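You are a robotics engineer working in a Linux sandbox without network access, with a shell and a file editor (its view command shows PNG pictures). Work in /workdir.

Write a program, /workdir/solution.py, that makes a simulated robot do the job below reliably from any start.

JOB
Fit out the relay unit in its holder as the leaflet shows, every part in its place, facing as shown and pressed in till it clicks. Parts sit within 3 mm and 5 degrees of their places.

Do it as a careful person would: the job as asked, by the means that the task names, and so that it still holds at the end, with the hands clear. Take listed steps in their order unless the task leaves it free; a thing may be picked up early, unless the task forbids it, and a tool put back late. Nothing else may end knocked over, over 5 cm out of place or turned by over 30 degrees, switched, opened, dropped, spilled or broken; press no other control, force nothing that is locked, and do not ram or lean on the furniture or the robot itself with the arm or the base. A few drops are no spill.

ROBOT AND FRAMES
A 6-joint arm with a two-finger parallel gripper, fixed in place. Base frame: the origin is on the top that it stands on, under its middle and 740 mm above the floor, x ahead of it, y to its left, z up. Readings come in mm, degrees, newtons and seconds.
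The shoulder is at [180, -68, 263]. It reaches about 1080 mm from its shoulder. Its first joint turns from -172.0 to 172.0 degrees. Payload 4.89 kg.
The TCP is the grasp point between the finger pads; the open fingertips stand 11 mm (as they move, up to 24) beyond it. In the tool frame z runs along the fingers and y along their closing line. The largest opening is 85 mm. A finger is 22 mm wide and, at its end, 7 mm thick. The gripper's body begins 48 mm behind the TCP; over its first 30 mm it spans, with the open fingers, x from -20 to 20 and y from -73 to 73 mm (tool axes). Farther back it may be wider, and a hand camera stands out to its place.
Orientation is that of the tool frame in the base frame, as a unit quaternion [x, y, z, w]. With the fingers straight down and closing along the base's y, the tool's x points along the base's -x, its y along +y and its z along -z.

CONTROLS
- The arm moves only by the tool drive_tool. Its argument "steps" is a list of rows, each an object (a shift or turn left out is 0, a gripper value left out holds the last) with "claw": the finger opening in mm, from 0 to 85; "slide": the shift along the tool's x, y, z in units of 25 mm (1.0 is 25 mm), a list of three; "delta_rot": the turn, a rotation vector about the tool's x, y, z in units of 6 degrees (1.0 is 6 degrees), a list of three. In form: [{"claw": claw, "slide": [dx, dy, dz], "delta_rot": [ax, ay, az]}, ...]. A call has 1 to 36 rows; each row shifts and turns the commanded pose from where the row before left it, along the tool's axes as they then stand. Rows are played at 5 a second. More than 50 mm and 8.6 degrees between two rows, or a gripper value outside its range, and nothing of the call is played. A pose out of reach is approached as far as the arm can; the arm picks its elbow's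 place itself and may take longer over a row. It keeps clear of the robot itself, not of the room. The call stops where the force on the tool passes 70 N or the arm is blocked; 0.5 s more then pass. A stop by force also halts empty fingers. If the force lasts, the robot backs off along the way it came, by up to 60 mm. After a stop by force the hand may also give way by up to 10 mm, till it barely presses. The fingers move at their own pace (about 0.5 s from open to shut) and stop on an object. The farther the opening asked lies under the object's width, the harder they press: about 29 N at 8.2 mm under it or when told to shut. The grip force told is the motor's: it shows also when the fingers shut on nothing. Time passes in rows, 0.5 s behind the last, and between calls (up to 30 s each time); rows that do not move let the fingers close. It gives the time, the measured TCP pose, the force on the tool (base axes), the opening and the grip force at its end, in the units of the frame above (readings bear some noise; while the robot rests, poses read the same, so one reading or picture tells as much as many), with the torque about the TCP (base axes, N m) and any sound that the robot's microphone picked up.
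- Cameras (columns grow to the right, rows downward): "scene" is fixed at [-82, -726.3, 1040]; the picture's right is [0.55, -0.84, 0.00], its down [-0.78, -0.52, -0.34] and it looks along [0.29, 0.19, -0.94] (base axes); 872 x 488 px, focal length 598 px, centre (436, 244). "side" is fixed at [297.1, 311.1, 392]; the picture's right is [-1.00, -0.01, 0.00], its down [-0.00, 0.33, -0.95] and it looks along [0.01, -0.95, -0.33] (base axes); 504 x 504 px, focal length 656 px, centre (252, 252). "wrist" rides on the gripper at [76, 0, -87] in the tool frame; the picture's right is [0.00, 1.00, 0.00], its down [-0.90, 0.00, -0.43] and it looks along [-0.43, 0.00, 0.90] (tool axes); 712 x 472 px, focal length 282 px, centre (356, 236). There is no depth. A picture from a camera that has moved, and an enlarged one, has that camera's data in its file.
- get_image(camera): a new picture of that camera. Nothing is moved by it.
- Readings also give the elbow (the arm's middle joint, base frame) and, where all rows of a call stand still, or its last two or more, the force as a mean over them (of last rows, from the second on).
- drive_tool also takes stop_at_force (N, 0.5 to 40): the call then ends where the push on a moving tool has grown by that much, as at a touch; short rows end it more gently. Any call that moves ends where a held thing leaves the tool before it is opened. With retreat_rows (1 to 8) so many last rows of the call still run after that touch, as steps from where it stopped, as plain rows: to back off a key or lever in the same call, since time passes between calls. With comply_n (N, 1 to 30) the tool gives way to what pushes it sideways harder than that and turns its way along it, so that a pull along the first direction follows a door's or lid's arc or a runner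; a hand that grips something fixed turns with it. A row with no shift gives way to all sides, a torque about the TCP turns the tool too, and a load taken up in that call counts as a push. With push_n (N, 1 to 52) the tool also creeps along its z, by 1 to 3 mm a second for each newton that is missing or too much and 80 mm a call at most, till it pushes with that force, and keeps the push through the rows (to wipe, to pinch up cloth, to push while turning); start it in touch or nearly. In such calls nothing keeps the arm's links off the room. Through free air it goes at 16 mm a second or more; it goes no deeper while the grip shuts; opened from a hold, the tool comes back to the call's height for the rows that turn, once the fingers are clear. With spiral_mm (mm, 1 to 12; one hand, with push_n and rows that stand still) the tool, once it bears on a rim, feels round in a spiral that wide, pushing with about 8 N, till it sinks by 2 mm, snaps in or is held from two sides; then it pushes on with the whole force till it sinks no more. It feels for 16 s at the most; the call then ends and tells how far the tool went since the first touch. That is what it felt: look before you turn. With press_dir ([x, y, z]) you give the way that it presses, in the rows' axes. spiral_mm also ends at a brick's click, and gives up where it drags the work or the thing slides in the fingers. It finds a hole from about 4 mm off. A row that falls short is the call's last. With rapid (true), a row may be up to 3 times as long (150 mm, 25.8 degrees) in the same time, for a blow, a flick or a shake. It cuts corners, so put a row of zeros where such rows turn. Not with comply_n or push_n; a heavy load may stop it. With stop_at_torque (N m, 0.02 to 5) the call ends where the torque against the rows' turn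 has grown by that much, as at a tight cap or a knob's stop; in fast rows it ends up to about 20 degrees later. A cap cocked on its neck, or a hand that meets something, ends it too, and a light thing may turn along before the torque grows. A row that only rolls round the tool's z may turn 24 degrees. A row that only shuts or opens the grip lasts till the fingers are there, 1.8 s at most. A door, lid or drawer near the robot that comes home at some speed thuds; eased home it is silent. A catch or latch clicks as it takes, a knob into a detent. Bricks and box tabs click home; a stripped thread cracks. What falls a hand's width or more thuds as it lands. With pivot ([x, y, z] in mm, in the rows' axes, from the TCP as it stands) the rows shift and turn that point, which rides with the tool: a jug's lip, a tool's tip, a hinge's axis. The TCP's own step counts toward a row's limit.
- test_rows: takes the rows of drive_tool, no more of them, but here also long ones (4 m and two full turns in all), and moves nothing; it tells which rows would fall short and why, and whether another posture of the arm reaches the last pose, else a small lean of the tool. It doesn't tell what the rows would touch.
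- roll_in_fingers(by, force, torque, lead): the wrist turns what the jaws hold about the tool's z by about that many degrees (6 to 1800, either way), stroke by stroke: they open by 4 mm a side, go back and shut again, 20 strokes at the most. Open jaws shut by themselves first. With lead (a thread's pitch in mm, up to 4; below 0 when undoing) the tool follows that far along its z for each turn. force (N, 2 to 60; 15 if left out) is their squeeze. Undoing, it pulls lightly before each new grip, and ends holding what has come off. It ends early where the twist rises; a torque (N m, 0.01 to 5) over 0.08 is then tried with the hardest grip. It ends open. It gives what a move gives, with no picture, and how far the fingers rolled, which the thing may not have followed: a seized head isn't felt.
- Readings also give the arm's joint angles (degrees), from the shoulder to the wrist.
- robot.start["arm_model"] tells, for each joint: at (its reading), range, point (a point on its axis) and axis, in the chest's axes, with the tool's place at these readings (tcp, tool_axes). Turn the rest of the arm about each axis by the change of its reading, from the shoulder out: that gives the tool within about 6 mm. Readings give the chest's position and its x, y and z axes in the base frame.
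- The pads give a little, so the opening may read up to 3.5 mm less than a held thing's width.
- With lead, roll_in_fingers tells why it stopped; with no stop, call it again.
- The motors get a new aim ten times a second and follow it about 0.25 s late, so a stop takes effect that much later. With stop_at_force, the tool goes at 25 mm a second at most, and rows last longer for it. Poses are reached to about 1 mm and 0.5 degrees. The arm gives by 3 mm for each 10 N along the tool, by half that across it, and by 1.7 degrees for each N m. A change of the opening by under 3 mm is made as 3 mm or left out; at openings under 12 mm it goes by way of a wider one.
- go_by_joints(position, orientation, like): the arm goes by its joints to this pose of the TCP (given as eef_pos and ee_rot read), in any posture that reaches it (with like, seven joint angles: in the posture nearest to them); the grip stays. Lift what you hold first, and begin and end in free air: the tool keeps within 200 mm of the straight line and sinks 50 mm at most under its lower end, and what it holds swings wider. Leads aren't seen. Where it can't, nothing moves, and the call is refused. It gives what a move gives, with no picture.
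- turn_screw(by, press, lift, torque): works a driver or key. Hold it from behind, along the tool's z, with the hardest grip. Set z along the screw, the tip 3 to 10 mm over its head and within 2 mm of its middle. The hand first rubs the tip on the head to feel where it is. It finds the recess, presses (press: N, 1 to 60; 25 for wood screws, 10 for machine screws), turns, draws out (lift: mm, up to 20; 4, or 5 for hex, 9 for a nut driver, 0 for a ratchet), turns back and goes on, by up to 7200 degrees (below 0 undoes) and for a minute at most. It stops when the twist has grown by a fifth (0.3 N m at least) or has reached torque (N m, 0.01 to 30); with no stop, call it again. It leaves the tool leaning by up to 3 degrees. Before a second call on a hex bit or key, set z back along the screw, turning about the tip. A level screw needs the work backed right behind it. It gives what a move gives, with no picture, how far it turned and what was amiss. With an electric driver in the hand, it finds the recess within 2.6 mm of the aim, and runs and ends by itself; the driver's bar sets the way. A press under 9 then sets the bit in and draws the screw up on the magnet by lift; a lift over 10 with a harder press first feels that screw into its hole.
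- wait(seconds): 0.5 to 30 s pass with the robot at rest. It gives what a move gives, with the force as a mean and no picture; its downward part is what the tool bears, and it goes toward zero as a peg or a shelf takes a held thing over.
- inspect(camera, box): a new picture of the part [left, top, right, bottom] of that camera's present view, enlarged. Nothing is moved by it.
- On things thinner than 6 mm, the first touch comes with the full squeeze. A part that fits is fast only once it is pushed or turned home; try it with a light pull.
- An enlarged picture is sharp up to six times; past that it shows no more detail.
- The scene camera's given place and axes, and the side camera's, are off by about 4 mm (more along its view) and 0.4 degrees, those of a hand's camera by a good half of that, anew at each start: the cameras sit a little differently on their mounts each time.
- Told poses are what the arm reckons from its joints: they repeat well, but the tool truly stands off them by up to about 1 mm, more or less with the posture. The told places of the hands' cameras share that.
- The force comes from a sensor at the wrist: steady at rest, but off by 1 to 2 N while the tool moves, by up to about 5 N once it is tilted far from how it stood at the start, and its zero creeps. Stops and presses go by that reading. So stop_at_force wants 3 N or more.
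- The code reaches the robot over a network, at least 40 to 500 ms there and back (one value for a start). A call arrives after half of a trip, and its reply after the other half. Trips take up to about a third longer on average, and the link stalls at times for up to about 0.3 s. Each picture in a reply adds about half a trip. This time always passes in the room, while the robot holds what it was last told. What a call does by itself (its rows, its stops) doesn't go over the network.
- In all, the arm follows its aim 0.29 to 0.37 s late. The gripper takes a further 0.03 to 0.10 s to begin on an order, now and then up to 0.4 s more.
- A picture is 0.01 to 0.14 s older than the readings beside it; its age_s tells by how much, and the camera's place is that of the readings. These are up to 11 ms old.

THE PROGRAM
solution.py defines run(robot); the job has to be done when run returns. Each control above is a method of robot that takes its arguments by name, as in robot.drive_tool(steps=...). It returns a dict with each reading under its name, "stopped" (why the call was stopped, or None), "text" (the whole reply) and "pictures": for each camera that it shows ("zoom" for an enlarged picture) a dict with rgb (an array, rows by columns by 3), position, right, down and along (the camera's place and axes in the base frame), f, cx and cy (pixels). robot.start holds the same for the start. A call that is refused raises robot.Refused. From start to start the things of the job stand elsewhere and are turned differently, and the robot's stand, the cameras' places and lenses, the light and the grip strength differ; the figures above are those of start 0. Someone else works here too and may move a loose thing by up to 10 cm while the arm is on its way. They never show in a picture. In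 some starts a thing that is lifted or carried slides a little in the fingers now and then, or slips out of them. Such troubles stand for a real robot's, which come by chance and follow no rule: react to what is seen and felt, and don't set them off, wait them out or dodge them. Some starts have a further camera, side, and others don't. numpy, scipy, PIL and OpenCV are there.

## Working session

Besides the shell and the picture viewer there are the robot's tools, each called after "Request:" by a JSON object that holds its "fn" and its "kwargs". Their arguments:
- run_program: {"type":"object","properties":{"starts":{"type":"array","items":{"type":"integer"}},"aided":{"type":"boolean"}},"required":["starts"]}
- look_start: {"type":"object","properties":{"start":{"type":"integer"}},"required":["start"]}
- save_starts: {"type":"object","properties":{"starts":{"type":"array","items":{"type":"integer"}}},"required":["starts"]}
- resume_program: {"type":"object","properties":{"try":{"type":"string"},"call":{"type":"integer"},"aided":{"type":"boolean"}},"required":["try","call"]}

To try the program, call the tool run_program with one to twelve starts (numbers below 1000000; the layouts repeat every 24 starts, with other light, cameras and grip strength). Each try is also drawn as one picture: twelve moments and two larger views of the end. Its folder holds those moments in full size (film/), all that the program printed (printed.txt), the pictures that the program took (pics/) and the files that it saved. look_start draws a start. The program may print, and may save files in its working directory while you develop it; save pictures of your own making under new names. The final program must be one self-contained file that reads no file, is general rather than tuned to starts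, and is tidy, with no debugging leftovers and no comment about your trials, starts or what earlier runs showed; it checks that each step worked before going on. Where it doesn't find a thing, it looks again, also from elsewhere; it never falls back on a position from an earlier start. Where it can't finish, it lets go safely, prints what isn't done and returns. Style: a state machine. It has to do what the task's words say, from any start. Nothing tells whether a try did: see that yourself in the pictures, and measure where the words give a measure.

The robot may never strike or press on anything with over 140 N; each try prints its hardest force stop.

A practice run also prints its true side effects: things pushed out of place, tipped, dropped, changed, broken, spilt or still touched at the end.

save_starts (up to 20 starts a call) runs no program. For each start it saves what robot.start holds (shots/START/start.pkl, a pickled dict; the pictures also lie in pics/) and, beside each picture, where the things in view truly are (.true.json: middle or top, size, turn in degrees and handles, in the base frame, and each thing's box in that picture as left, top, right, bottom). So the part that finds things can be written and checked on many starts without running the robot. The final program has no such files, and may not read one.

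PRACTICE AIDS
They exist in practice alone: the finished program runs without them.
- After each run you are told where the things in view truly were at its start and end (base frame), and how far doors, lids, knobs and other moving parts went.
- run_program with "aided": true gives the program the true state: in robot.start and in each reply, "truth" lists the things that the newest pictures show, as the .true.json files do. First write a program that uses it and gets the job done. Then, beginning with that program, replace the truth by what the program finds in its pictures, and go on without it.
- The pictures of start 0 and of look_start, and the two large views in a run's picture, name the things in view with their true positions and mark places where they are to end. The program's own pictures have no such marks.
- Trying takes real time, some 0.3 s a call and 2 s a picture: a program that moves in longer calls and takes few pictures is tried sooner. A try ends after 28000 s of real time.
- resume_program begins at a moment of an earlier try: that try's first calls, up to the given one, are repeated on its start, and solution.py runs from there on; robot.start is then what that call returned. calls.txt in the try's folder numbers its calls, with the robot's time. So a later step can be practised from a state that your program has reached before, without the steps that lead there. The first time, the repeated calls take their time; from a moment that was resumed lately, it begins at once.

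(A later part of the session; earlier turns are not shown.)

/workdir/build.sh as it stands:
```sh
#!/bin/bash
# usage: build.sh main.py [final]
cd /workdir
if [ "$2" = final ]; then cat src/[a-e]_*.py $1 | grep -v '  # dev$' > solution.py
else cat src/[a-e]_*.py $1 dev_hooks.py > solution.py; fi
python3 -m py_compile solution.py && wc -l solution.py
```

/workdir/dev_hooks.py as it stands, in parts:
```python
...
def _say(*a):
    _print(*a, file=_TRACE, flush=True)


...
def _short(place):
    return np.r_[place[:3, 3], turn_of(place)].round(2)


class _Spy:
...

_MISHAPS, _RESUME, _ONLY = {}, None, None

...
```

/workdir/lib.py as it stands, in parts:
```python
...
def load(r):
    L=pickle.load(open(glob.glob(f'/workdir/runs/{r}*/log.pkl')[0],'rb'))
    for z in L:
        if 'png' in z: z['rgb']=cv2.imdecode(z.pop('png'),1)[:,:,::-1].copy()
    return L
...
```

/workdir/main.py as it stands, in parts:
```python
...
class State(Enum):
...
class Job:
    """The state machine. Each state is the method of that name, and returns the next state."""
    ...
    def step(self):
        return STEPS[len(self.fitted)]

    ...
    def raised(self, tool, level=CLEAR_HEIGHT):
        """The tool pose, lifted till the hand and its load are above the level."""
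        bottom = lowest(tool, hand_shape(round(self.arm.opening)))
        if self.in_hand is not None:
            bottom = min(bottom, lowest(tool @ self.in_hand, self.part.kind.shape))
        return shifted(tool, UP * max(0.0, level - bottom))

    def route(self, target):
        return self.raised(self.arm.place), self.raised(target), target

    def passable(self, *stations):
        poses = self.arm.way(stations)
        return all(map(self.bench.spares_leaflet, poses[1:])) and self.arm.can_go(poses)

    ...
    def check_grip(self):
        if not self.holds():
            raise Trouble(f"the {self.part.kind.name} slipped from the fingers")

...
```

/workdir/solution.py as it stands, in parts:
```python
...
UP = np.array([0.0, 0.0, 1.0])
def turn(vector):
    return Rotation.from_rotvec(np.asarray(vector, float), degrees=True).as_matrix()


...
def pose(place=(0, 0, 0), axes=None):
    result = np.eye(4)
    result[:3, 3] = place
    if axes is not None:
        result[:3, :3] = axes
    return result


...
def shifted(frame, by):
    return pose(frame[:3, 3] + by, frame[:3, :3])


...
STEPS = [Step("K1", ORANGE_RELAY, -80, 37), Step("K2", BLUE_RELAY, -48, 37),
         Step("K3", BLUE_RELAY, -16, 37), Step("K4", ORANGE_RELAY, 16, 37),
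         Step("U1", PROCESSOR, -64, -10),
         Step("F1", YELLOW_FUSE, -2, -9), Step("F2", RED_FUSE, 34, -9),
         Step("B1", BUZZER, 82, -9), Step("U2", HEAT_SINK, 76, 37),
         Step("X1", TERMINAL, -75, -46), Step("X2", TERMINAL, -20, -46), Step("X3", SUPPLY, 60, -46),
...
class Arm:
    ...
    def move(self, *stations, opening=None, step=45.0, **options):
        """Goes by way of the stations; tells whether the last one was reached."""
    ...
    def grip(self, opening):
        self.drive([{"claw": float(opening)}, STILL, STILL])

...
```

```bash
cd /workdir && cut -c1-230 runs/020_start21/trace.txt | sed -n '/>> SURVEY/,/>> CHOOSE F2/p' | grep -v test_rows
```

```text
>> SURVEY F1
    [24] drive_tool 19  t295.0 p[305.8, -838.8, 210.0] F[-0.1, 0.0, -0.1] op12.0/0.1  (2.1s)
    [25] pic 9 wrist f434 (1.2s)
found red fuse 0.82 [ 207.65 -786.19    6.96    0.05   -0.24 -111.83]
stand 0.74 [ 198.1  -809.24    3.61   -0.01   -0.11   67.42]
    [27] drive_tool 16  t307.5 p[351.0, -263.0, 186.6] F[-0.7, 0.6, 0.4] op12.0/0.0  (2.6s)
    [28] pic 10 wrist f441 (1.1s)
stand 0.09 [ 313.01 -364.68    3.88    0.04    0.     -9.68]
>> CHOOSE F1
>> SEARCH F1
    [30] drive_tool 16  t319.3 p[304.6, -839.5, 194.2] F[0.1, 0.7, 0.5] op12.0/0.0  (1.9s)
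    [31] pic 11 wrist f489 (1.4s)
search []
    [33] drive_tool 16  t325.6 p[322.0, -263.1, 185.8] F[0.0, 0.0, 0.2] op12.0/0.1  (2.0s)
    [34] pic 12 wrist f495 (1.1s)
search []
    [36] drive_tool 8  t330.1 p[360.8, -550.6, 185.1] F[-0.1, 0.5, 0.3] op12.0/0.0  (1.3s)
    [37] pic 13 wrist f495 (1.2s)
search [(0.78, array([ 256.36, -580.7 ,   29.39,   85.78,  -32.31,  -32.41])), (0.77, array([ 256.35, -580.68,   29.42,   85.77,  -32.33,  -32.43])), (0.72, array([ 257.73, -585.48,   13.52,   94.56,   48.89,  -94.71])), (0.71, ar
    [39] drive_tool 4  t336.3 p[313.1, -587.5, 109.0] F[0.3, 1.1, 0.7] op12.0/0.1  (0.9s)
    [40] pic 14 wrist f1211 (1.5s)
    [42] drive_tool 10  t340.7 p[257.8, -598.3, 129.8] F[0.7, -0.9, -0.4] op12.0/0.0  (1.6s)
    [43] pic 15 wrist f972 (1.3s)
    [45] drive_tool 16  t346.4 p[257.8, -576.0, 128.6] F[0.8, -0.5, 0.2] op12.0/0.1  (2.1s)
    [46] pic 16 wrist f971 (1.3s)
close 0.9 [ 254.71 -582.07   21.8    85.92  -33.25  -30.94] [ 0.02  1.   -0.01] 18.669271762612123
>> CHOOSE F1
>> READ_RATING F1
    [48] drive_tool 3  t369.3 p[257.6, -578.1, 104.4] F[1.0, -1.4, 0.7] op12.0/0.1  (1.6s)
    [49] pic 17 wrist f1256 (1.1s)
hover 0.88 [-0.07 -0.07 -0.02 -0.05  0.41 -0.05]
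nought 1
>> CHOOSE F1
>> FIND_ROOM F1
    [51] drive_tool 10  t374.0 p[195.7, -550.4, 142.3] F[0.2, 0.7, 0.4] op12.0/0.3  (1.5s)
    [52] pic 18 wrist f995 (1.0s)
clutter 0.31649983
>> CHOOSE F1
plan 25.8 26
grasp yellow fuse [ 254.78 -582.1    21.87  -40.56 -103.83  103.43] pitch 61 -30 yaw -131 w 19.0 z [  0.   -20.45  30.17] last True goal up [0. 0. 1.]
>> APPROACH F1
    [54] drive_tool 18  t387.0 p[235.2, -603.6, 81.2] F[0.4, -2.4, 1.0] op24.0/0.1  (2.3s)
    [55] pic 19 wrist f1281 (1.5s)
hover 0.92 [ 0.11 -0.09 -0.06 -0.05 -0.36 -0.02]
>> GRASP F1
    [56] drive_tool 4  t389.9 p[235.1, -603.8, 67.3] F[0.4, -2.0, 1.8] op24.0/0.1  (1.0s)
    [57] drive_tool 5 {'stop_at_force': 8} t392.3 p[235.1, -603.5, 41.8] F[1.0, -2.4, 1.6] op24.0/0.1  (1.3s)
    [58] pic 20 wrist f1686 (1.1s)
at 0.81 [-0.14 -0.06 -0.05 -0.01  0.11 -0.02] tool off [ 0.02 -0.04  0.06 -0.02 -0.08  0.18]
    [59] drive_tool 3  t395.2 p[235.0, -603.6, 41.9] F[0.5, -2.1, 2.0] op18.8/27.9  (1.8s)
>> CARRY F1
    [60] drive_tool 24  t401.2 p[243.9, -548.7, 90.5] F[0.7, -1.6, 0.1] op18.8/28.0  (5.2s)
>> ALIGN F1
    [61] pic 21 wrist f925 (1.5s)
held 0.99 [-0.  -0.1 -0.1] [ 0.  -0.1  0.3]
board 0.9 [ 0.01 -0.26  0.01  0.    0.01 -0.01]
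    [62] drive_tool 5  t404.5 p[243.8, -549.0, 65.6] F[0.9, -2.0, 0.8] op18.8/28.2  (3.1s)
    [63] pic 22 wrist f1158 (1.8s)
held 0.99 [-0.1 -0.1  0.1] [ 0.  -1.8  0.3]
board 0.96 [ 0.09  0.07  0.03 -0.01  0.01 -0.01]
    [64] drive_tool 2  t407.3 p[244.8, -548.2, 62.2] F[0.9, -1.8, 0.9] op18.8/27.6  (2.7s)
    [65] drive_tool 2  t408.8 p[244.5, -548.1, 60.9] F[1.3, -2.2, 1.0] op18.8/27.3  (1.6s)
>> PRESS F1
    [66] drive_tool 10 {'stop_at_force': 4} t410.7 p[243.9, -548.6, 59.2] F[1.4, -1.5, 1.0] op18.8/28.2 stopped in row 4: the force on the tool changed by as much as was asked; the commanded pos (2.8s)
touch [-0.11 -0.37  7.57 -0.1   0.31 -0.16]
    [67] drive_tool 5 {'push_n': 16.0, 'press_dir': [0.47, -0.0, 0.88]} t412.9 p[244.3, -548.7, 51.7] F[1.5, -0.1, 5.6] op18.8/27.6 heard: snap (3.2s)
push 15 [-0.04  0.1   0.12  0.04  0.28 -0.04]
>> RELEASE F1
    [68] drive_tool 5 {'push_n': 3.0, 'press_dir': [0.48, -0.0, 0.88]} t415.1 p[244.4, -548.7, 51.7] F[1.2, -0.8, 3.4] op18.8/28.3  (3.4s)
    [69] drive_tool 3  t417.2 p[244.2, -548.6, 51.1] F[0.9, -1.8, 0.8] op24.8/0.0  (2.4s)
    [70] drive_tool 2  t418.8 p[243.8, -548.3, 91.8] F[1.0, -1.7, 0.5] op24.8/0.1  (0.9s)
    [71] pic 23 wrist f1686 (1.2s)
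seated 0.93 [-0.16 -0.28  0.46  1.23  0.23 -0.62]
>> CHOOSE F2
```

View /workdir/runs/020_start21/film.png

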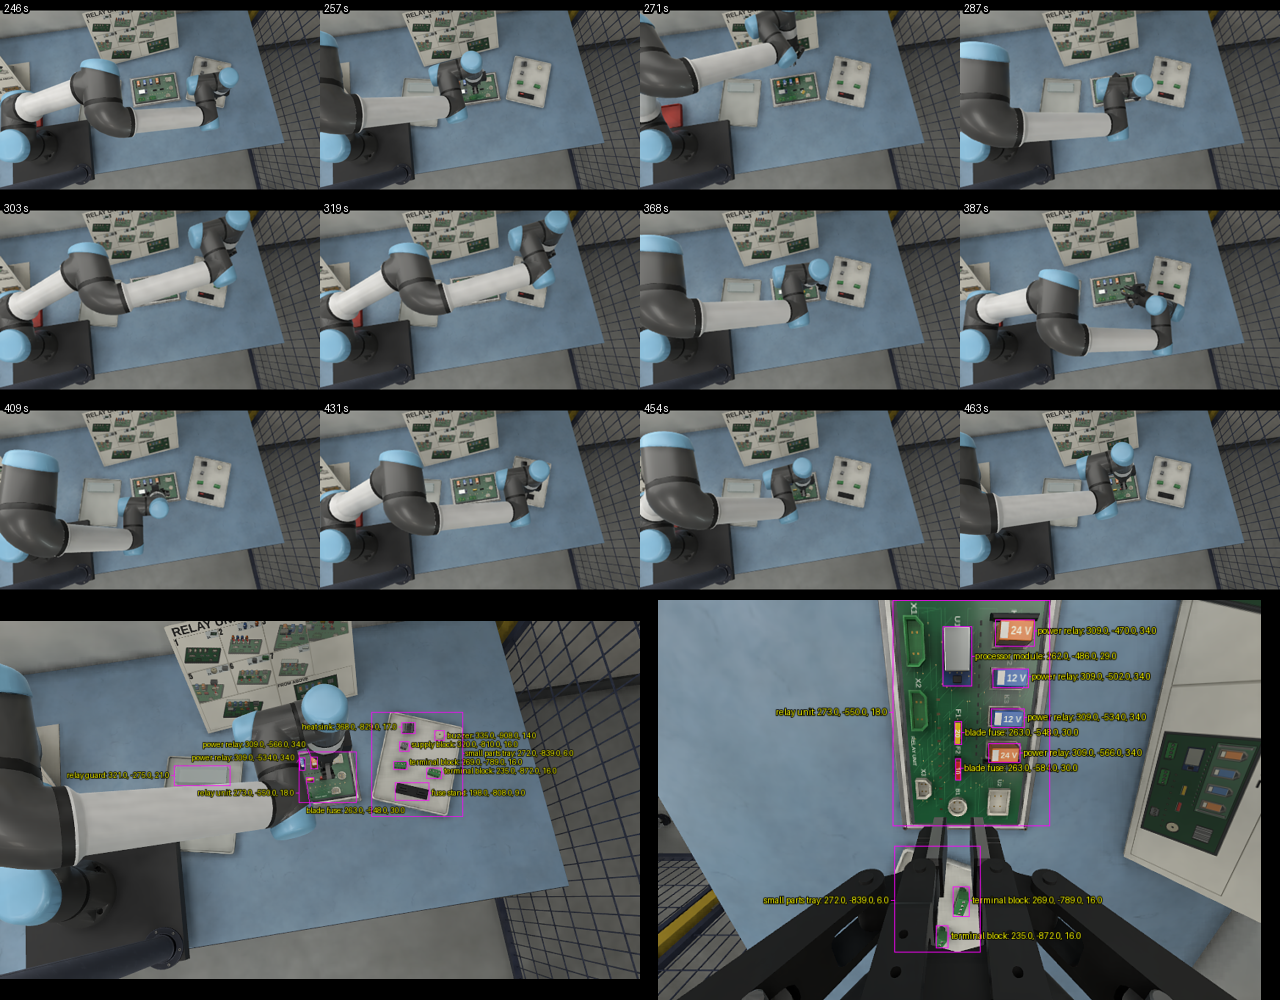

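```bash
cd /workdir && python3 - <<'EOF'
s=open('dev_hooks.py').read()
a=s.index("_MISHAPS, _RESUME"); 
s=s[:a]+'''_DROPS, _RESUME, _FIRST, _UPTO, _SEED, _WHERE = [], None, None, 13, 0, None


class _Enough(Exception):
    pass


def _mishap(job):
    """Practice only: lets the part fall on purpose, to try the recovery."""
    if job.step.name in _DROPS:
        _DROPS.remove(job.step.name)
        rng = np.random.default_rng([_SEED, len(job.fitted), int(abs(job.robot.start['eef_pos'][0]) * 10)])
        start, end = job.arm.place @ job.in_hand, job.move.goal
        spot, height, lean = start[:3, 3] + rng.uniform(0, 1) * (end - start)[:3, 3] + rng.normal(0, 15, 3), rng.uniform(60, 80), rng.uniform(-25, 45)
        if _WHERE:
            spot, height, lean = _WHERE(job, rng)
        tool = job.arm.place @ pose(axes=turn((0, lean, 0)))
        tool = shifted(tool, spot * (1, 1, 0) - (tool @ job.in_hand)[:3, 3] - 50 * UP)
        tool = job.raised(tool, height)
        _say('MISHAP', _short(tool @ job.in_hand), lean)
        if not job.passable(*job.route(tool)):
            return
        job.arm.move(*job.route(tool))
        job.arm.grip(job.move.width + 10)
        job.arm.move(job.raised(job.arm.place, 90))
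        job.arm.grip(0)
        job.check_grip()


_run, _step_done = run, Job.step_done


def _done(job):
    state = _step_done(job)
    if len(job.fitted) >= _UPTO and state is not State.LEAVE:
        raise _Enough()
    return state


Job.step_done = _done


def run(robot):
    try:
        spy = _Spy(robot)
        if _FIRST:
            STEPS.sort(key=lambda step: step.name not in _FIRST)
        if _RESUME:
            spy.start = _pickle.load(open(f'/workdir/shots/{_RESUME[0] % 24}/start.pkl', 'rb')) | {k: v for k, v in robot.start.items() if k != 'pictures'}
            spy.start['pictures'] = spy.get_image(camera='wrist')['pictures']
            job = Job(spy)
            job.fitted += STEPS[:_RESUME[1]]
            job.arm.move(job.raised(job.arm.place, 100))
            job.run()
        else:
            _run(spy)
    except _Enough:
        pass
    finally:
        _pickle.dump(_LOG, open('log.pkl', 'wb'))
'''
open('dev_hooks.py','w').write(s)
EOF
./build.sh main.py && echo "_DROPS = [s.name for s in STEPS]" >> solution.py
```

```text
1863 solution.py
```

Request:
{"fn": "run_program", "kwargs": {"starts": [1,2], "aided": true}}

```text
start 1: the program ran to its end; ended at 2094 s after 806 calls; force stops 0; side effects: none; picture: runs/021_start1/film.png
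truly, at the start (base frame, mm): power relay middle [177.0, -361.0, 18.0], turned -66.0 degrees; power relay middle [149.0, -276.0, 18.0], turned -82.0 degrees; power relay middle [243.0, -340.0, 18.0], turned -58.0 degrees; power relay middle [216.0, -254.0, 18.0], turned -77.0 degrees; blade fuse middle [218.0, -845.0, 17.0], turned -90.0 degrees; blade fuse middle [218.0, -895.0, 17.0], turned -90.0 degrees; terminal block middle [276.0, -825.0, 16.0], turned -82.0 degrees; terminal block middle [276.0, -915.0, 16.0], turned -96.0 degrees; supply block middle [331.0, -825.0, 16.0], turned -98.0 degrees; processor module middle [331.0, -910.0, 13.0], turned -85.0 degrees; heat sink middle [383.0, -825.0, 17.0], turned -78.0 degrees; buzzer middle [383.0, -910.0, 14.0], turned -90.0 degrees; relay guard middle [303.0, -274.0, 21.0], turned -70.0 degrees; relay unit middle [273.0, -600.0, 18.0], turned -90.0 degrees; relay kit tray middle [234.0, -296.0, 6.0], turned -72.0 degrees
truly, at the end (base frame, mm): power relay middle [309.0, -615.0, 34.0], turned -91.0 degrees; power relay middle [309.0, -551.0, 34.0], turned -90.0 degrees; power relay middle [309.0, -583.0, 34.0], turned -90.0 degrees; power relay middle [309.0, -519.0, 34.0], turned -90.0 degrees; blade fuse middle [263.0, -633.0, 30.0], turned -90.0 degrees; blade fuse middle [263.0, -597.0, 30.0], turned -90.0 degrees; terminal block middle [276.0, -825.0, 16.0], turned -82.0 degrees; terminal block middle [276.0, -915.0, 16.0], turned -96.0 degrees; supply block middle [331.0, -825.0, 16.0], turned -98.0 degrees; processor module middle [262.0, -535.0, 30.0], turned -90.0 degrees; heat sink middle [383.0, -825.0, 17.0], turned -78.0 degrees; buzzer middle [397.0, -640.0, 10.0], turned -74.0 degrees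; relay guard middle [306.0, -272.0, 21.0], turned -68.0 degrees; relay unit middle [273.0, -599.0, 18.0], turned -90.0 degrees; leaflet middle [533.0, -491.0, 133.0], turned -100.0 degrees; small parts tray middle [298.0, -870.0, 6.0], turned -90.0 degrees
Trouble in CARRY: the orange relay slipped from the fingers
Trouble in CARRY: the blue relay slipped from the fingers
Trouble in CARRY: the blue relay slipped from the fingers
Trouble in CARRY: stopped in row 6: the held thing left the tool; the commanded pose is now the measured one
Trouble in CARRY: the orange relay slipped from the fingers
Trouble in CARRY: the processor module slipped from the fingers
Trouble in CARRY: the yellow fuse slipped from the fingers
Trouble in SEARCH: no way to a viewpoint
Trouble in SEARCH: no way to a viewpoint
Trouble in CARRY: the red fuse slipped from the fingers
Trouble in CARRY: the buzzer slipped from the fingers
Trouble in DRAG: no way to get at the buzzer
Trouble in DRAG: no way to get at the buzzer
Trouble in DRAG: no way to get at the buzzer
Not done: buzzer at B1, heat sink at U2, terminal block at X1, terminal block at X2, supply block at X3, relay guard at rails

start 2: the program ran to its end; ended at 990 s after 426 calls; force stops 0; side effects: none; picture: runs/021_start2/film.png
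truly, at the start (base frame, mm): power relay middle [188.0, -313.0, 18.0], turned -99.0 degrees; power relay middle [211.0, -226.0, 18.0], turned -115.0 degrees; power relay middle [255.0, -331.0, 18.0], turned -91.0 degrees; power relay middle [278.0, -244.0, 18.0], turned -110.0 degrees; blade fuse middle [216.0, -837.0, 17.0], turned -85.0 degrees; blade fuse middle [220.0, -887.0, 17.0], turned -85.0 degrees; terminal block middle [272.0, -812.0, 16.0], turned -77.0 degrees; terminal block middle [280.0, -902.0, 16.0], turned -91.0 degrees; supply block middle [327.0, -807.0, 16.0], turned -93.0 degrees; processor module middle [334.0, -892.0, 13.0], turned -80.0 degrees; heat sink middle [379.0, -803.0, 17.0], turned -73.0 degrees; buzzer middle [386.0, -887.0, 14.0], turned -85.0 degrees; relay guard middle [341.0, -307.0, 21.0], turned -103.0 degrees; relay unit middle [273.0, -550.0, 18.0], turned -90.0 degrees; leaflet middle [560.0, -600.0, 133.0], turned -87.0 degrees; relay kit tray middle [272.0, -288.0, 6.0], turned -105.0 degrees
truly, at the end (base frame, mm): power relay middle [309.0, -566.0, 34.0], turned -90.0 degrees; power relay middle [309.0, -502.0, 34.0], turned -91.0 degrees; power relay middle [309.0, -534.0, 34.0], turned -90.0 degrees; power relay middle [309.0, -470.0, 34.0], turned -91.0 degrees; blade fuse middle [216.0, -836.0, 17.0], turned -85.0 degrees; blade fuse middle [280.0, -617.0, 22.0], turned 166.0 degrees; terminal block middle [272.0, -812.0, 16.0], turned -77.0 degrees; terminal block middle [280.0, -902.0, 16.0], turned -91.0 degrees; supply block middle [327.0, -807.0, 16.0], turned -93.0 degrees; processor module middle [262.0, -486.0, 29.0], turned -90.0 degrees; heat sink middle [379.0, -803.0, 17.0], turned -73.0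 degrees; buzzer middle [386.0, -887.0, 14.0], turned -85.0 degrees; relay guard middle [341.0, -307.0, 21.0], turned -103.0 degrees; relay unit middle [273.0, -550.0, 18.0], turned -90.0 degrees; leaflet middle [560.0, -600.0, 133.0], turned -87.0 degrees; small parts tray middle [298.0, -855.0, 6.0], turned -85.0 degrees
Trouble in CARRY: the orange relay slipped from the fingers
Trouble in CARRY: the blue relay slipped from the fingers
Trouble in CARRY: the orange relay slipped from the fingers
Trouble in GRASP: the orange relay isn't between the fingers
Trouble in CARRY: stopped in row 12: the held thing left the tool; the commanded pose is now the measured one
Trouble in APPROACH: the orange relay isn't where it was
Trouble in CARRY: the processor module slipped from the fingers
Trouble in CARRY: the yellow fuse slipped from the fingers
Trouble in DRAG: no way to get at the yellow fuse
Trouble in DRAG: no way to get at the yellow fuse
Not done: yellow fuse at F1, red fuse at F2, buzzer at B1, heat sink at U2, terminal block at X1, terminal block at X2, supply block at X3, relay guard at rails
```

```bash
cd /workdir; cat > brief.sh <<'EOF'
#!/bin/bash
# brief.sh run [from-pattern]: the trace without robot calls
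grep -v '^    \[[0-9]*\] \(drive\|test\)\|^>> \(APPROACH\|GRASP\|ALIGN\|PRESS\|RELEASE\|CARRY\)\|^board\|^found\|^stand\|^push 15\|^plan' runs/$1/trace.txt | sed 's/  */ /g; s/array(//g; s/ \[[0-9]*\] pic \([0-9]*\) wrist.*/#\1/' | awk '/^#/{printf "%s ",$0;next}{print}' | cut -c1-${2:-170}
EOF
chmod +x brief.sh; ./brief.sh 021_start1 | grep -v '^>> CHOOSE\|^push\|^touch\|^#[0-9]* held 0.[6-9]\|^#[0-9]* at 0.[6-9]\|hover 0.[7-9]' | tail -n +5
```

```text
#3 #4 #5 #6 #7 >> SURVEY K1
#8 #9 >> CHOOSE K1
grasp orange relay [ 177.1 -362.08 3.9 -0.13 0.05 -66.01] pitch 0 0 yaw 24 w 12.6 z [ 0. -2. 37.5] last True goal up [0. 0. 1.]
MISHAP [ 294.14 -518.48 68.15 -13.96 9.03 -65.61] 15.769906952833509
Trouble in CARRY: the orange relay slipped from the fingers
>> RECOVER K1
>> SEARCH K1
#12 search [(0.63, [ 295.06, -643.03, 53.73, -164.97, 68.79, -0.88])), (0.51, [ 292.63, -655.05, 30.89, -165.11, 67.83, 0.18])), (0.35, [ 310.45, -519.49, 27. , -0.17, 0.
#13 #14 #15 close 0.59 [ 294.73 -646.66 45.41 -166.05 68.94 -0.7 ] [ 0.01 -0.01 -1. ] 18.434469547619564
grasp orange relay [ 216.64 -254.63 4.02 0.05 -0.07 -77.33] pitch 0 0 yaw 13 w 12.6 z [ 0. -2. 37.5] last True goal up [0. 0. 1.]
#20 seated 0.91 [ 0.05 -0.64 0.66 0.69 -0.1 0.16]
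grasp blue relay [ 244.11 -340.6 3.93 -0.11 0.05 -58.17] pitch 0 0 yaw 32 w 12.6 z [ 0. -2. 42.] last True goal up [0. 0. 1.]
MISHAP [ 266.6 -368.34 69.66 3.71 -2.08 -58.45] -3.8455708006355493
Trouble in CARRY: the blue relay slipped from the fingers
>> RECOVER K2
>> SEARCH K2
#23 search [(0.78, [ 290.97, -349.26, 18.31, 71.17, -66.3 , -67.24])), (0.72, [ 293.91, -349.05, 19.14, -74.3 , -81.21, 65.73])), (0.53, [ 290.36, -349.22, 19.33, -74.45,
#24 #25 #26 close 0.77 [ 291.51 -349.63 18.28 70.98 -66.42 -66.28] [0. 1. 0.] 3.760171544509541
grasp blue relay [ 149.58 -276.14 4.07 -0.24 -0.27 -82.11] pitch 5 5 yaw 8 w 12.6 z [ 0. 0.28 42.45] last True goal up [0. 0. 1.]
#31 seated 0.94 [ 0.43 -0.11 1.67 1.33 0.12 -0.05]
>> FIND_ROOM K3
#32 clutter 0.40509385
grasp blue relay [ 291.51 -349.63 18.28 70.98 -66.42 -66.28] pitch -25 65 yaw 4 w 12.6 z [ 0. 17.59 25.48] last False goal up [-0. 0. 1.]
MISHAP [ 132.3 -558.6 84.61 39.88 -37.41 -80.12] 40.04686402366609
Trouble in CARRY: the blue relay slipped from the fingers
>> RECOVER K3
>> SEARCH K3
#35 search [(0.83, [ 149.67, -556.98, 3.82, -0.12, 0.1 , -84.23])), (0.83, [ 149.67, -556.98, 3.82, -0.12, 0.1 , -84.23])), (0.83, [ 149.69, -557.03, 3.84, -0.08, 0.13, -
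#36 #37 #38 close 0.86 [ 149.81 -557.28 0.7 -0.15 -0.62 -84.07] [0.01 0. 1. ] 0.5772573407668335
grasp blue relay [ 149.81 -557.28 0.7 -0.15 -0.62 -84.07] pitch 0 0 yaw 6 w 12.6 z [ 0. -2. 42.] last True goal up [0. 0. 1.]
Trouble in CARRY: stopped in row 6: the held thing left the tool; the commanded pose is now the measured one
>> RECOVER K3
>> SEARCH K3
#41 search [(0.68, [ 163.64, -563.25, 3.86, 0.18, 0.27, -84.38])), (0.68, [ 163.64, -563.25, 3.86, 0.18, 0.27, -84.38])), (0.48, [ 171.07, -564.52, 26.89, 0.02, 0.12, -89
#42 #43 #44 close 0.81 [ 162.99 -562.91 0.54 0.4 -0.64 -83.97] [0. 0.01 1. ] 0.3549131639801393
grasp blue relay [ 162.99 -562.91 0.54 0.4 -0.64 -83.97] pitch -1 0 yaw 6 w 12.6 z [ 0. -2. 42.] last True goal up [0. 0. 1.]
#49 seated 0.86 [-0.1 -0.03 1.36 1.17 0.22 0.34]
grasp orange relay [ 294.73 -646.66 45.41 -166.05 68.94 -0.7 ] pitch -25 65 yaw 45 w 12.6 z [ 0. 10.06 -9.51] last False goal up [-0. 1. -0.]
#50 hover 0.64 [ 0.22 0.72 -0.52 0.12 -0.13 0.5 ]
#51 at 0.52 [-0.2 0.18 -0.2 0.13 -0.05 -0.22] tool off [-0.31 -0.13 1.07 0.16 0.34 0.17]
MISHAP [ 157.02 -628.24 90.98 165.35 -69.12 -0.3 ] 1.389681424200404
Trouble in CARRY: the orange relay slipped from the fingers
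>> RECOVER K4
>> SEARCH K4
#52 search [(0.58, [ 156.82, -628.82, 30.6 , -164.58, 69.72, -0.63])), (0.45, [ 160.13, -627.29, 53.53, -66.64, -166.12, 2.01])), (0.38, [ 148.28, -637.11, 18.47, 46.14, 
#53 #54 #55 close 0.79 [ 156.75 -628.35 26.24 165.82 -69.23 0.46] [ 0.01 0. -1. ] -0.8304327387732258
grasp orange relay [ 156.75 -628.35 26.24 165.82 -69.23 0.46] pitch -25 65 yaw 45 w 12.6 z [ 0. 9.74 -8.83] last False goal up [-0. 1. -0.]
>> SET_DOWN K4
#58 held 1.0 [ 0.5 -0.3 -0.3] [ 0.5 -0.8 -0.1]
down [ 0.19 3.01 0.57 0.03 0.06 -0.2 ]
grasp orange relay [ 112.72 -610.3 14.76 41.99 -100.79 -100.64] pitch -25 65 yaw -45 w 12.6 z [ 0. 17.59 25.48] last False goal up [-0. 0. 1.]
>> SET_DOWN K4
down [-0.46 -0.29 1.22 -0.32 -0.2 -0. ]
grasp orange relay [ 103.16 -600.81 0.23 0.07 -0.1 -134.78] pitch 0 0 yaw -45 w 12.6 z [ 0. -2. 36.75] last True goal up [0. 0. 1.]
#66 seated 0.88 [-0.78 -0.01 0.55 0.59 0.31 0.04]
grasp processor module [ 331.99 -910.45 3.81 0.36 -0. -84.62] pitch -10 -10 yaw -85 w 21.0 z [-8.5 0. 36.03] last True goal up [-0. 0. 1.]
MISHAP [ 296.83 -567.67 76.57 23.18 25.27 -82.29] 31.388145926317463
Trouble in CARRY: the processor module slipped from the fingers
>> RECOVER U1
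>> SEARCH U1
#69 search [(0.25, [ 208.85, -435.19, 30.54, -44.58, -6.82, 16.57])), (0.24, [ 196.99, -424.02, 7.54, -44.4 , -6.78, 16.37])), (0.17, [ 292.47, -410.4 , 30.54, 9. , -62.5
#70 search [(0.73, [ 283.03, -595.66, 43.68, -127.46, -127. , 0.1 ])), (0.5, [ 279.73, -593.72, 20.97, -126.94, -127.33, 0.24])), (0.28, [ 217.98, -748.33, 30.53, 44.62, 
#71 #72 #73 close 0.6 [ 281.96 -595.38 36.93 126.51 126.48 -0.16] [-0.01 0.01 -1. ] 19.533459644392387
>> DRAG U1
>> SEARCH U1
#74 search [(0.78, [ 277.79, -596.78, 43.47, -126.72, -127.64, 0.16])), (0.49, [ 278.06, -598.09, 20.96, 126.4 , 128. , 0.11])), (0.26, [ 221.7 , -748.88, 30.42, -0.33, 6
#75 #76 #77 close 0.59 [ 277.57 -596.68 36.98 125.89 126.76 0.57] [-0.01 0.02 -1. ] 19.523970934102493
grasp processor module [ 277.57 -596.68 36.98 125.89 126.76 0.57] pitch -11 67 yaw -90 w 10.0 z [ -1.78 0. -20.99] last False goal up [ 0.97 0. -0.23]
>> SET_DOWN U1
down [ 0.92 -0.16 -0.31 -0.07 -0.09 0.11]
grasp processor module [ 109.03 -606.65 23.49 -40.12 -97.42 -31.74] pitch -30 60 yaw 45 w 17.1 z [ 25.86 -16.94 8.55] last False goal up [ 0. -0.99 -0.17]
#81 hover 0.67 [ 0.21 -0.55 -0.22 -0.12 0.24 -0.11]
>> SET_DOWN U1
down [-0.28 -0.41 0.14 0.04 0.16 0.25]
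grasp processor module [ 103.17 -609.23 13.41 -99.51 -0.25 0.09] pitch 10 65 yaw -90 w 30.900000000000002 z [ -4.4 -21.38 17.74] last False goal up [ 0. -0.7 0.71]
>> SET_DOWN U1
down [ 0.05 -0.1 0.19 -0.03 -0.01 -0.21]
grasp processor module [ 98.91 -605.08 3.75 -42.46 17.4 -42.47] pitch 45 0 yaw 45 w 30.900000000000002 z [-4.4 -0. 35.95] last True goal up [-0. 0. 1.]
#91 seated 0.99 [ 0.04 0.33 0.66 1.91 -0.19 -0.15]
>> READ_RATING F1
nought 1
grasp yellow fuse [ 219.08 -895.13 7.53 0.17 -0.03 -89.72] pitch -5 -5 yaw -90 w 5.4 z [-1.86 0. 34.01] last True goal up [-0. 0. 1.]
MISHAP [ 204.22 -835.95 76.4 -6.89 -6.34 -89.3 ] -8.446223453508697
Trouble in CARRY: the yellow fuse slipped from the fingers
>> RECOVER F1
>> SEARCH F1
#95 search [(0.91, [ 207.17, -961.7 , 6.75, 62.08, -79.42, -79.43])), (0.91, [ 207.17, -961.7 , 6.75, 62.08, -79.43, -79.43])), (0.91, [ 207.16, -961.73, 6.69, 62.07, -79
#96 #97 #98 close 0.79 [ 207.37 -959.73 10. -88.93 -40.82 78.91] [-0.44 -0.9 0.04] 3.6642356729709746
>> READ_RATING F1
nought 1
>> DRAG F1
>> SEARCH F1
#100 search [(0.73, [ 206.25, -962.32, 6.64, 57.54, -84.91, -84.97])), (0.73, [ 206.37, -962.17, 6.67, 58.15, -84.2 , -84.24])), (0.54, [ 200.54, -953.19, 6.98, -0.04, 0.
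#101 #102 #103 close 0.88 [ 207.56 -959.68 10.71 -91.97 -43.79 77.67] [-0.43 -0.9 -0.02] 3.719901786901425
>> READ_RATING F1
nought 1
>> DRAG F1
>> SEARCH F1
#105 search [(0.73, [ 206.38, -961.41, 6.63, 57.99, -84.39, -84.45])), (0.73, [ 206.42, -961.36, 6.63, 58.07, -84.3 , -84.36])), (0.49, [ 199.48, -948.15, 6.61, 89.46, -1
#106 #107 #108 close 0.83 [ 207.53 -959.4 10.02 39.77 -84.58 -62.43] [0.42 0.9 0.04] 3.8383920531681044
>> READ_RATING F1
nought 1
>> DRAG F1
>> SEARCH F1
#110 search [(0.73, [ 206.58, -961.22, 6.55, 58.09, -84.28, -84.33])), (0.72, [ 206.54, -961.61, 6.63, 57.59, -84.87, -84.91])), (0.49, [ 199.85, -948.16, 6.61, 89.44, -1
#111 #112 #113 close 0.84 [ 207.67 -959.08 10.5 -91.58 -44.26 77.64] [-0.43 -0.9 -0.02] 3.598760072425672
>> READ_RATING F1
nought 1
>> DRAG F1
>> SEARCH F1
#115 search [(0.76, [ 181.88, -952.48, 6.52, 77.99, 53.77, 53.63])), (0.74, [ 206.07, -961.6 , 6.65, 57.96, -84.43, -84.48])), (0.46, [ 207.76, -962.33, 13.47, -120.43, 1
#116 #117 #118 close 0.87 [ 207.58 -959.29 10.15 41.77 -86.34 -60.67] [0.42 0.91 0. ] 3.700389104420813
>> READ_RATING F1
nought 1
>> DRAG F1
>> SEARCH F1
#120 search [(0.81, [ 208.19, -960.24, 6.58, 64.79, -76.02, -75.78])), (0.81, [ 208.21, -960.3 , 6.58, 64.59, -76.28, -76.05])), (0.81, [ 208.19, -960.02, 6.7 , 65.01, -7
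#121 #122 #123 close 0.87 [ 207.54 -958.47 10.39 -90.81 -44.67 76.83] [-0.41 -0.91 -0.02] 3.7008136541591945
>> READ_RATING F1
nought 1
>> DRAG F1
>> SEARCH F1
#125 search [(0.71, [ 182.92, -950.95, 6.45, 74.44, 60.66, 60.76])), (0.7, [ 207.99, -955.75, 6.42, 63.82, -77.29, -77.35])), (0.7, [ 207.99, -955.75, 6.42, 63.82, -77.29
#126 #127 #128 close 0.81 [ 208.09 -955.99 6.2 -74.86 -60.01 60.4 ] [-0.01 -1. -0. ] 3.446571888198284
>> READ_RATING F1
nought 1
>> DRAG F1
>> SEARCH F1
#130 search [(0.66, [ 203.92, -929.35, 6.45, 74.62, 60.27, 60.34])), (0.64, [ 203.89, -929.44, 6.5 , 74.6 , 60.31, 60.37])), (0.37, [ 207.72, -939.23, 13.51, -54.85, 77.3
#131 #132 Trouble in SEARCH: no way to a viewpoint
>> SURVEY F1
#133 #134 >> CHOOSE F1
>> SEARCH F1
#135 search [(0.69, [ 203.89, -929.85, 6.37, 73.77, 61.9 , 62.02])), (0.69, [ 203.89, -929.85, 6.37, 73.78, 61.88, 62. ])), (0.63, [ 203.99, -929.02, 6.46, 75.1 , 59.44, 
#136 #137 Trouble in SEARCH: no way to a viewpoint
>> SURVEY F1
#138 #139 >> CHOOSE F1
>> SEARCH F1
#140 search [(0.64, [ 204.12, -929.3 , 6.43, 74.34, 60.83, 61. ])), (0.64, [ 229.01, -934.82, 6.44, 63.25, -77.95, -78.04])), (0.37, [ 216. , -929.19, 22.97, 159.74, 82.9
#141 #142 #143 close 0.82 [ 228.94 -934.95 5.49 61.29 -76.56 -79.18] [0.01 1. 0.04] 2.9891936736560396
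>> READ_RATING F1
nought 1
>> DRAG F1
>> SEARCH F1
#145 search [(0.64, [ 257.89, -941.96, 6.43, 63.13, -78.1 , -78.19])), (0.64, [ 232.91, -936.88, 6.46, 74.19, 61.11, 61.18])), (0.63, [ 232.93, -936.71, 6.5 , 74.56, 60.4
#146 #147 #148 close 0.83 [ 257.91 -942.22 5.67 62.2 -77.63 -78.71] [0. 1. 0.02] 3.0496105448336643
>> READ_RATING F1
nought 1
grasp yellow fuse [ 258.26 -942.46 5.76 -74.15 -59.4 60.63] pitch 59 -30 yaw -192 w 19.0 z [ 0. -20.82 30.81] last True goal up [-0. 0. 1.]
#154 seated 0.92 [ 0.03 -0.3 -0.15 0.21 0.34 -0.19]
>> READ_RATING F2
nought 1
grasp red fuse [ 216.22 -845.53 7.1 -0.52 0.27 -89.32] pitch 0 0 yaw -89 w 5.4 z [-0. 0. 33.34] last True goal up [0. 0. 1.]
MISHAP [ 256.36 -675.37 72.21 0.75 1.51 -89.66] 1.6422544826828371
Trouble in CARRY: the red fuse slipped from the fingers
>> RECOVER F2
>> SEARCH F2
#158 search [(0.96, [ 257.67, -669.7 , 36.39, -67.66, 70.49, 67.76])), (0.96, [ 257.67, -669.7 , 36.39, -67.66, 70.49, 67.76])), (0.86, [ 255.41, -668.7 , 13.69, -64.26, 
#159 #160 #161 close 0.69 [ 257.19 -670.05 29.99 -67.61 73.26 65.07] [-1. 0. -0.04] 19.700067951379296
>> READ_RATING F2
#162 hover 0.62 [ 0.18 -0.11 0.8 1.13 0.16 -0.15]
nought 1
>> DRAG F2
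>> SEARCH F2
#163 search [(0.87, [ 258.17, -666.65, 13.61, -68.89, 69.42, 69.49])), (0.87, [ 258.17, -666.65, 13.61, -68.89, 69.42, 69.49])), (0.82, [ 262.39, -638.9 , 36.43, 74.62, 6
#164 #165 #166 close 0.75 [ 259.22 -664.95 29.12 -73.48 -67.54 -72.37] [ 1. -0. -0.02] 19.335613158294557
>> READ_RATING F2
#167 hover 0.62 [ 0.11 -0.38 0.03 0.76 0.05 -0.08]
nought 1
>> DRAG F2
>> SEARCH F2
#168 search [(0.96, [ 258.58, -666.3 , 36.44, -64.35, 72.39, 64.26])), (0.96, [ 258.58, -666.3 , 36.44, -64.35, 72.39, 64.26])), (0.9, [ 258.1 , -668.83, 13.6 , -67.34, 7
#169 #170 #171 close 0.76 [ 258.24 -666.8 29.64 -65.01 72.67 64.09] [-1. -0. -0.01] 19.90519794916154
>> READ_RATING F2
#172 hover 0.68 [-0.01 -0.06 0.3 0.5 0.01 -0.03]
nought 1
>> DRAG F2
>> SEARCH F2
#173 search [(0.88, [ 259.04, -665.02, 13.6 , -68.59, 69.8 , 68.85])), (0.87, [ 259.19, -664.99, 13.56, -68.91, 69.55, 69.31])), (0.84, [ 263.14, -637.36, 36.39, 74.3 , 6
#174 #175 #176 close 0.77 [ 260.09 -662.96 29.74 -73.48 -67.39 -72.56] [ 1. 0. -0.01] 19.99481951068288
>> READ_RATING F2
#177 hover 0.61 [-0.02 -0.3 0.44 -0.03 -0.02 0.04]
nought 1
>> DRAG F2
>> SEARCH F2
#178 search [(0.95, [ 260.32, -665.43, 36.37, -64.71, 72.28, 64.86])), (0.95, [ 260.32, -665.43, 36.37, -64.71, 72.28, 64.86])), (0.91, [ 259.49, -668.64, 13.6 , -67.55, 
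#179 #180 #181 close 0.7 [ 262.44 -640.84 28.76 72.5 65.54 -74.03] [-1. 0. 0.02] 19.398368270115192
>> READ_RATING F2
nought 0
>> DRAG F2
>> SEARCH F2
#183 search [(0.95, [ 260.43, -664.26, 36.45, -66.28, 71.38, 65.53])), (0.95, [ 260.42, -664.27, 36.44, -66.25, 71.41, 65.49])), (0.84, [ 261.22, -664.53, 13.58, -70.35, 
#184 #185 #186 close 0.71 [ 262.25 -638.89 28.68 64.32 -69.78 67.07] [ 1. -0. 0.04] 19.42449509009375
>> READ_RATING F2
nought 0
grasp red fuse [ 260.61 -663.67 28.65 -70.17 -66.23 -72.79] pitch -33 55 yaw -93 w 5.4 z [26.95 0. 27.96] last True goal up [0. 0. 1.]
#188 hover 0.66 [-0.25 -0.22 -0.82 -0.41 -0.04 -0.02]
#192 seated 0.99 [ 0.16 -0.09 0.37 -0.07 -0.19 0.18]
grasp buzzer [ 383.76 -909.57 3.61 0.04 0.04 -89.5 ] pitch -15 -15 yaw -90 w 23.0 z [-5.72 0. 33.47] last True goal up [0. 0. 1.]
MISHAP [ 320.45 -760.07 74.1 5.31 5.22 -88.79] 6.968516623041442
Trouble in CARRY: the buzzer slipped from the fingers
>> RECOVER B1
>> SEARCH B1
#195 search [(0.55, [ 397.22, -641.36, 22.49, 91.03, 155.17, -0.26])), (0.41, [ 395.96, -644.15, 3.76, 0. , -0.06, 69.06])), (0.41, [ 395.96, -644.15, 3.76, 0. , -0.06, 6
#196 #197 #198 close 0.69 [ 397.53 -640.29 18.5 -28.01 177.56 -0.37] [-0. -0. -1.] -0.3144870741535719
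>> DRAG B1
Trouble in DRAG: no way to get at the buzzer
>> RECOVER B1
>> SEARCH B1
#199 search [(0.81, [ 397.42, -640.35, 22.52, 147.4 , -103.21, 0.34])), (0.48, [ 397.1 , -639.01, 45.65, 74.13, -163.99, -0.12])), (0.43, [ 397.26, -639.41, 3.48, -0.14, 
#200 #201 #202 close 0.69 [ 397.45 -640.39 18.33 -27.69 177.58 -0.59] [-0. -0.01 -1. ] -0.5011649863528937
>> DRAG B1
Trouble in DRAG: no way to get at the buzzer
>> RECOVER B1
>> SEARCH B1
#203 search [(0.85, [ 397.72, -639.94, 22.72, -141.83, 110.66, -0.18])), (0.5, [ 397.94, -639.73, 3.43, -0.12, 0.23, 94.76])), (0.5, [ 397.94, -639.73, 3.43, -0.12, 0.23,
#204 #205 #206 close 0.71 [ 397.58 -640.28 18.52 -26.28 177.99 -0.15] [-0. -0. -1.] -0.2519984905617356
>> DRAG B1
Trouble in DRAG: no way to get at the buzzer
>> LEAVE B1
Not done: buzzer at B1, heat sink at U2, terminal block at X1, terminal block at X2, supply block at X3, relay guard at rails
```

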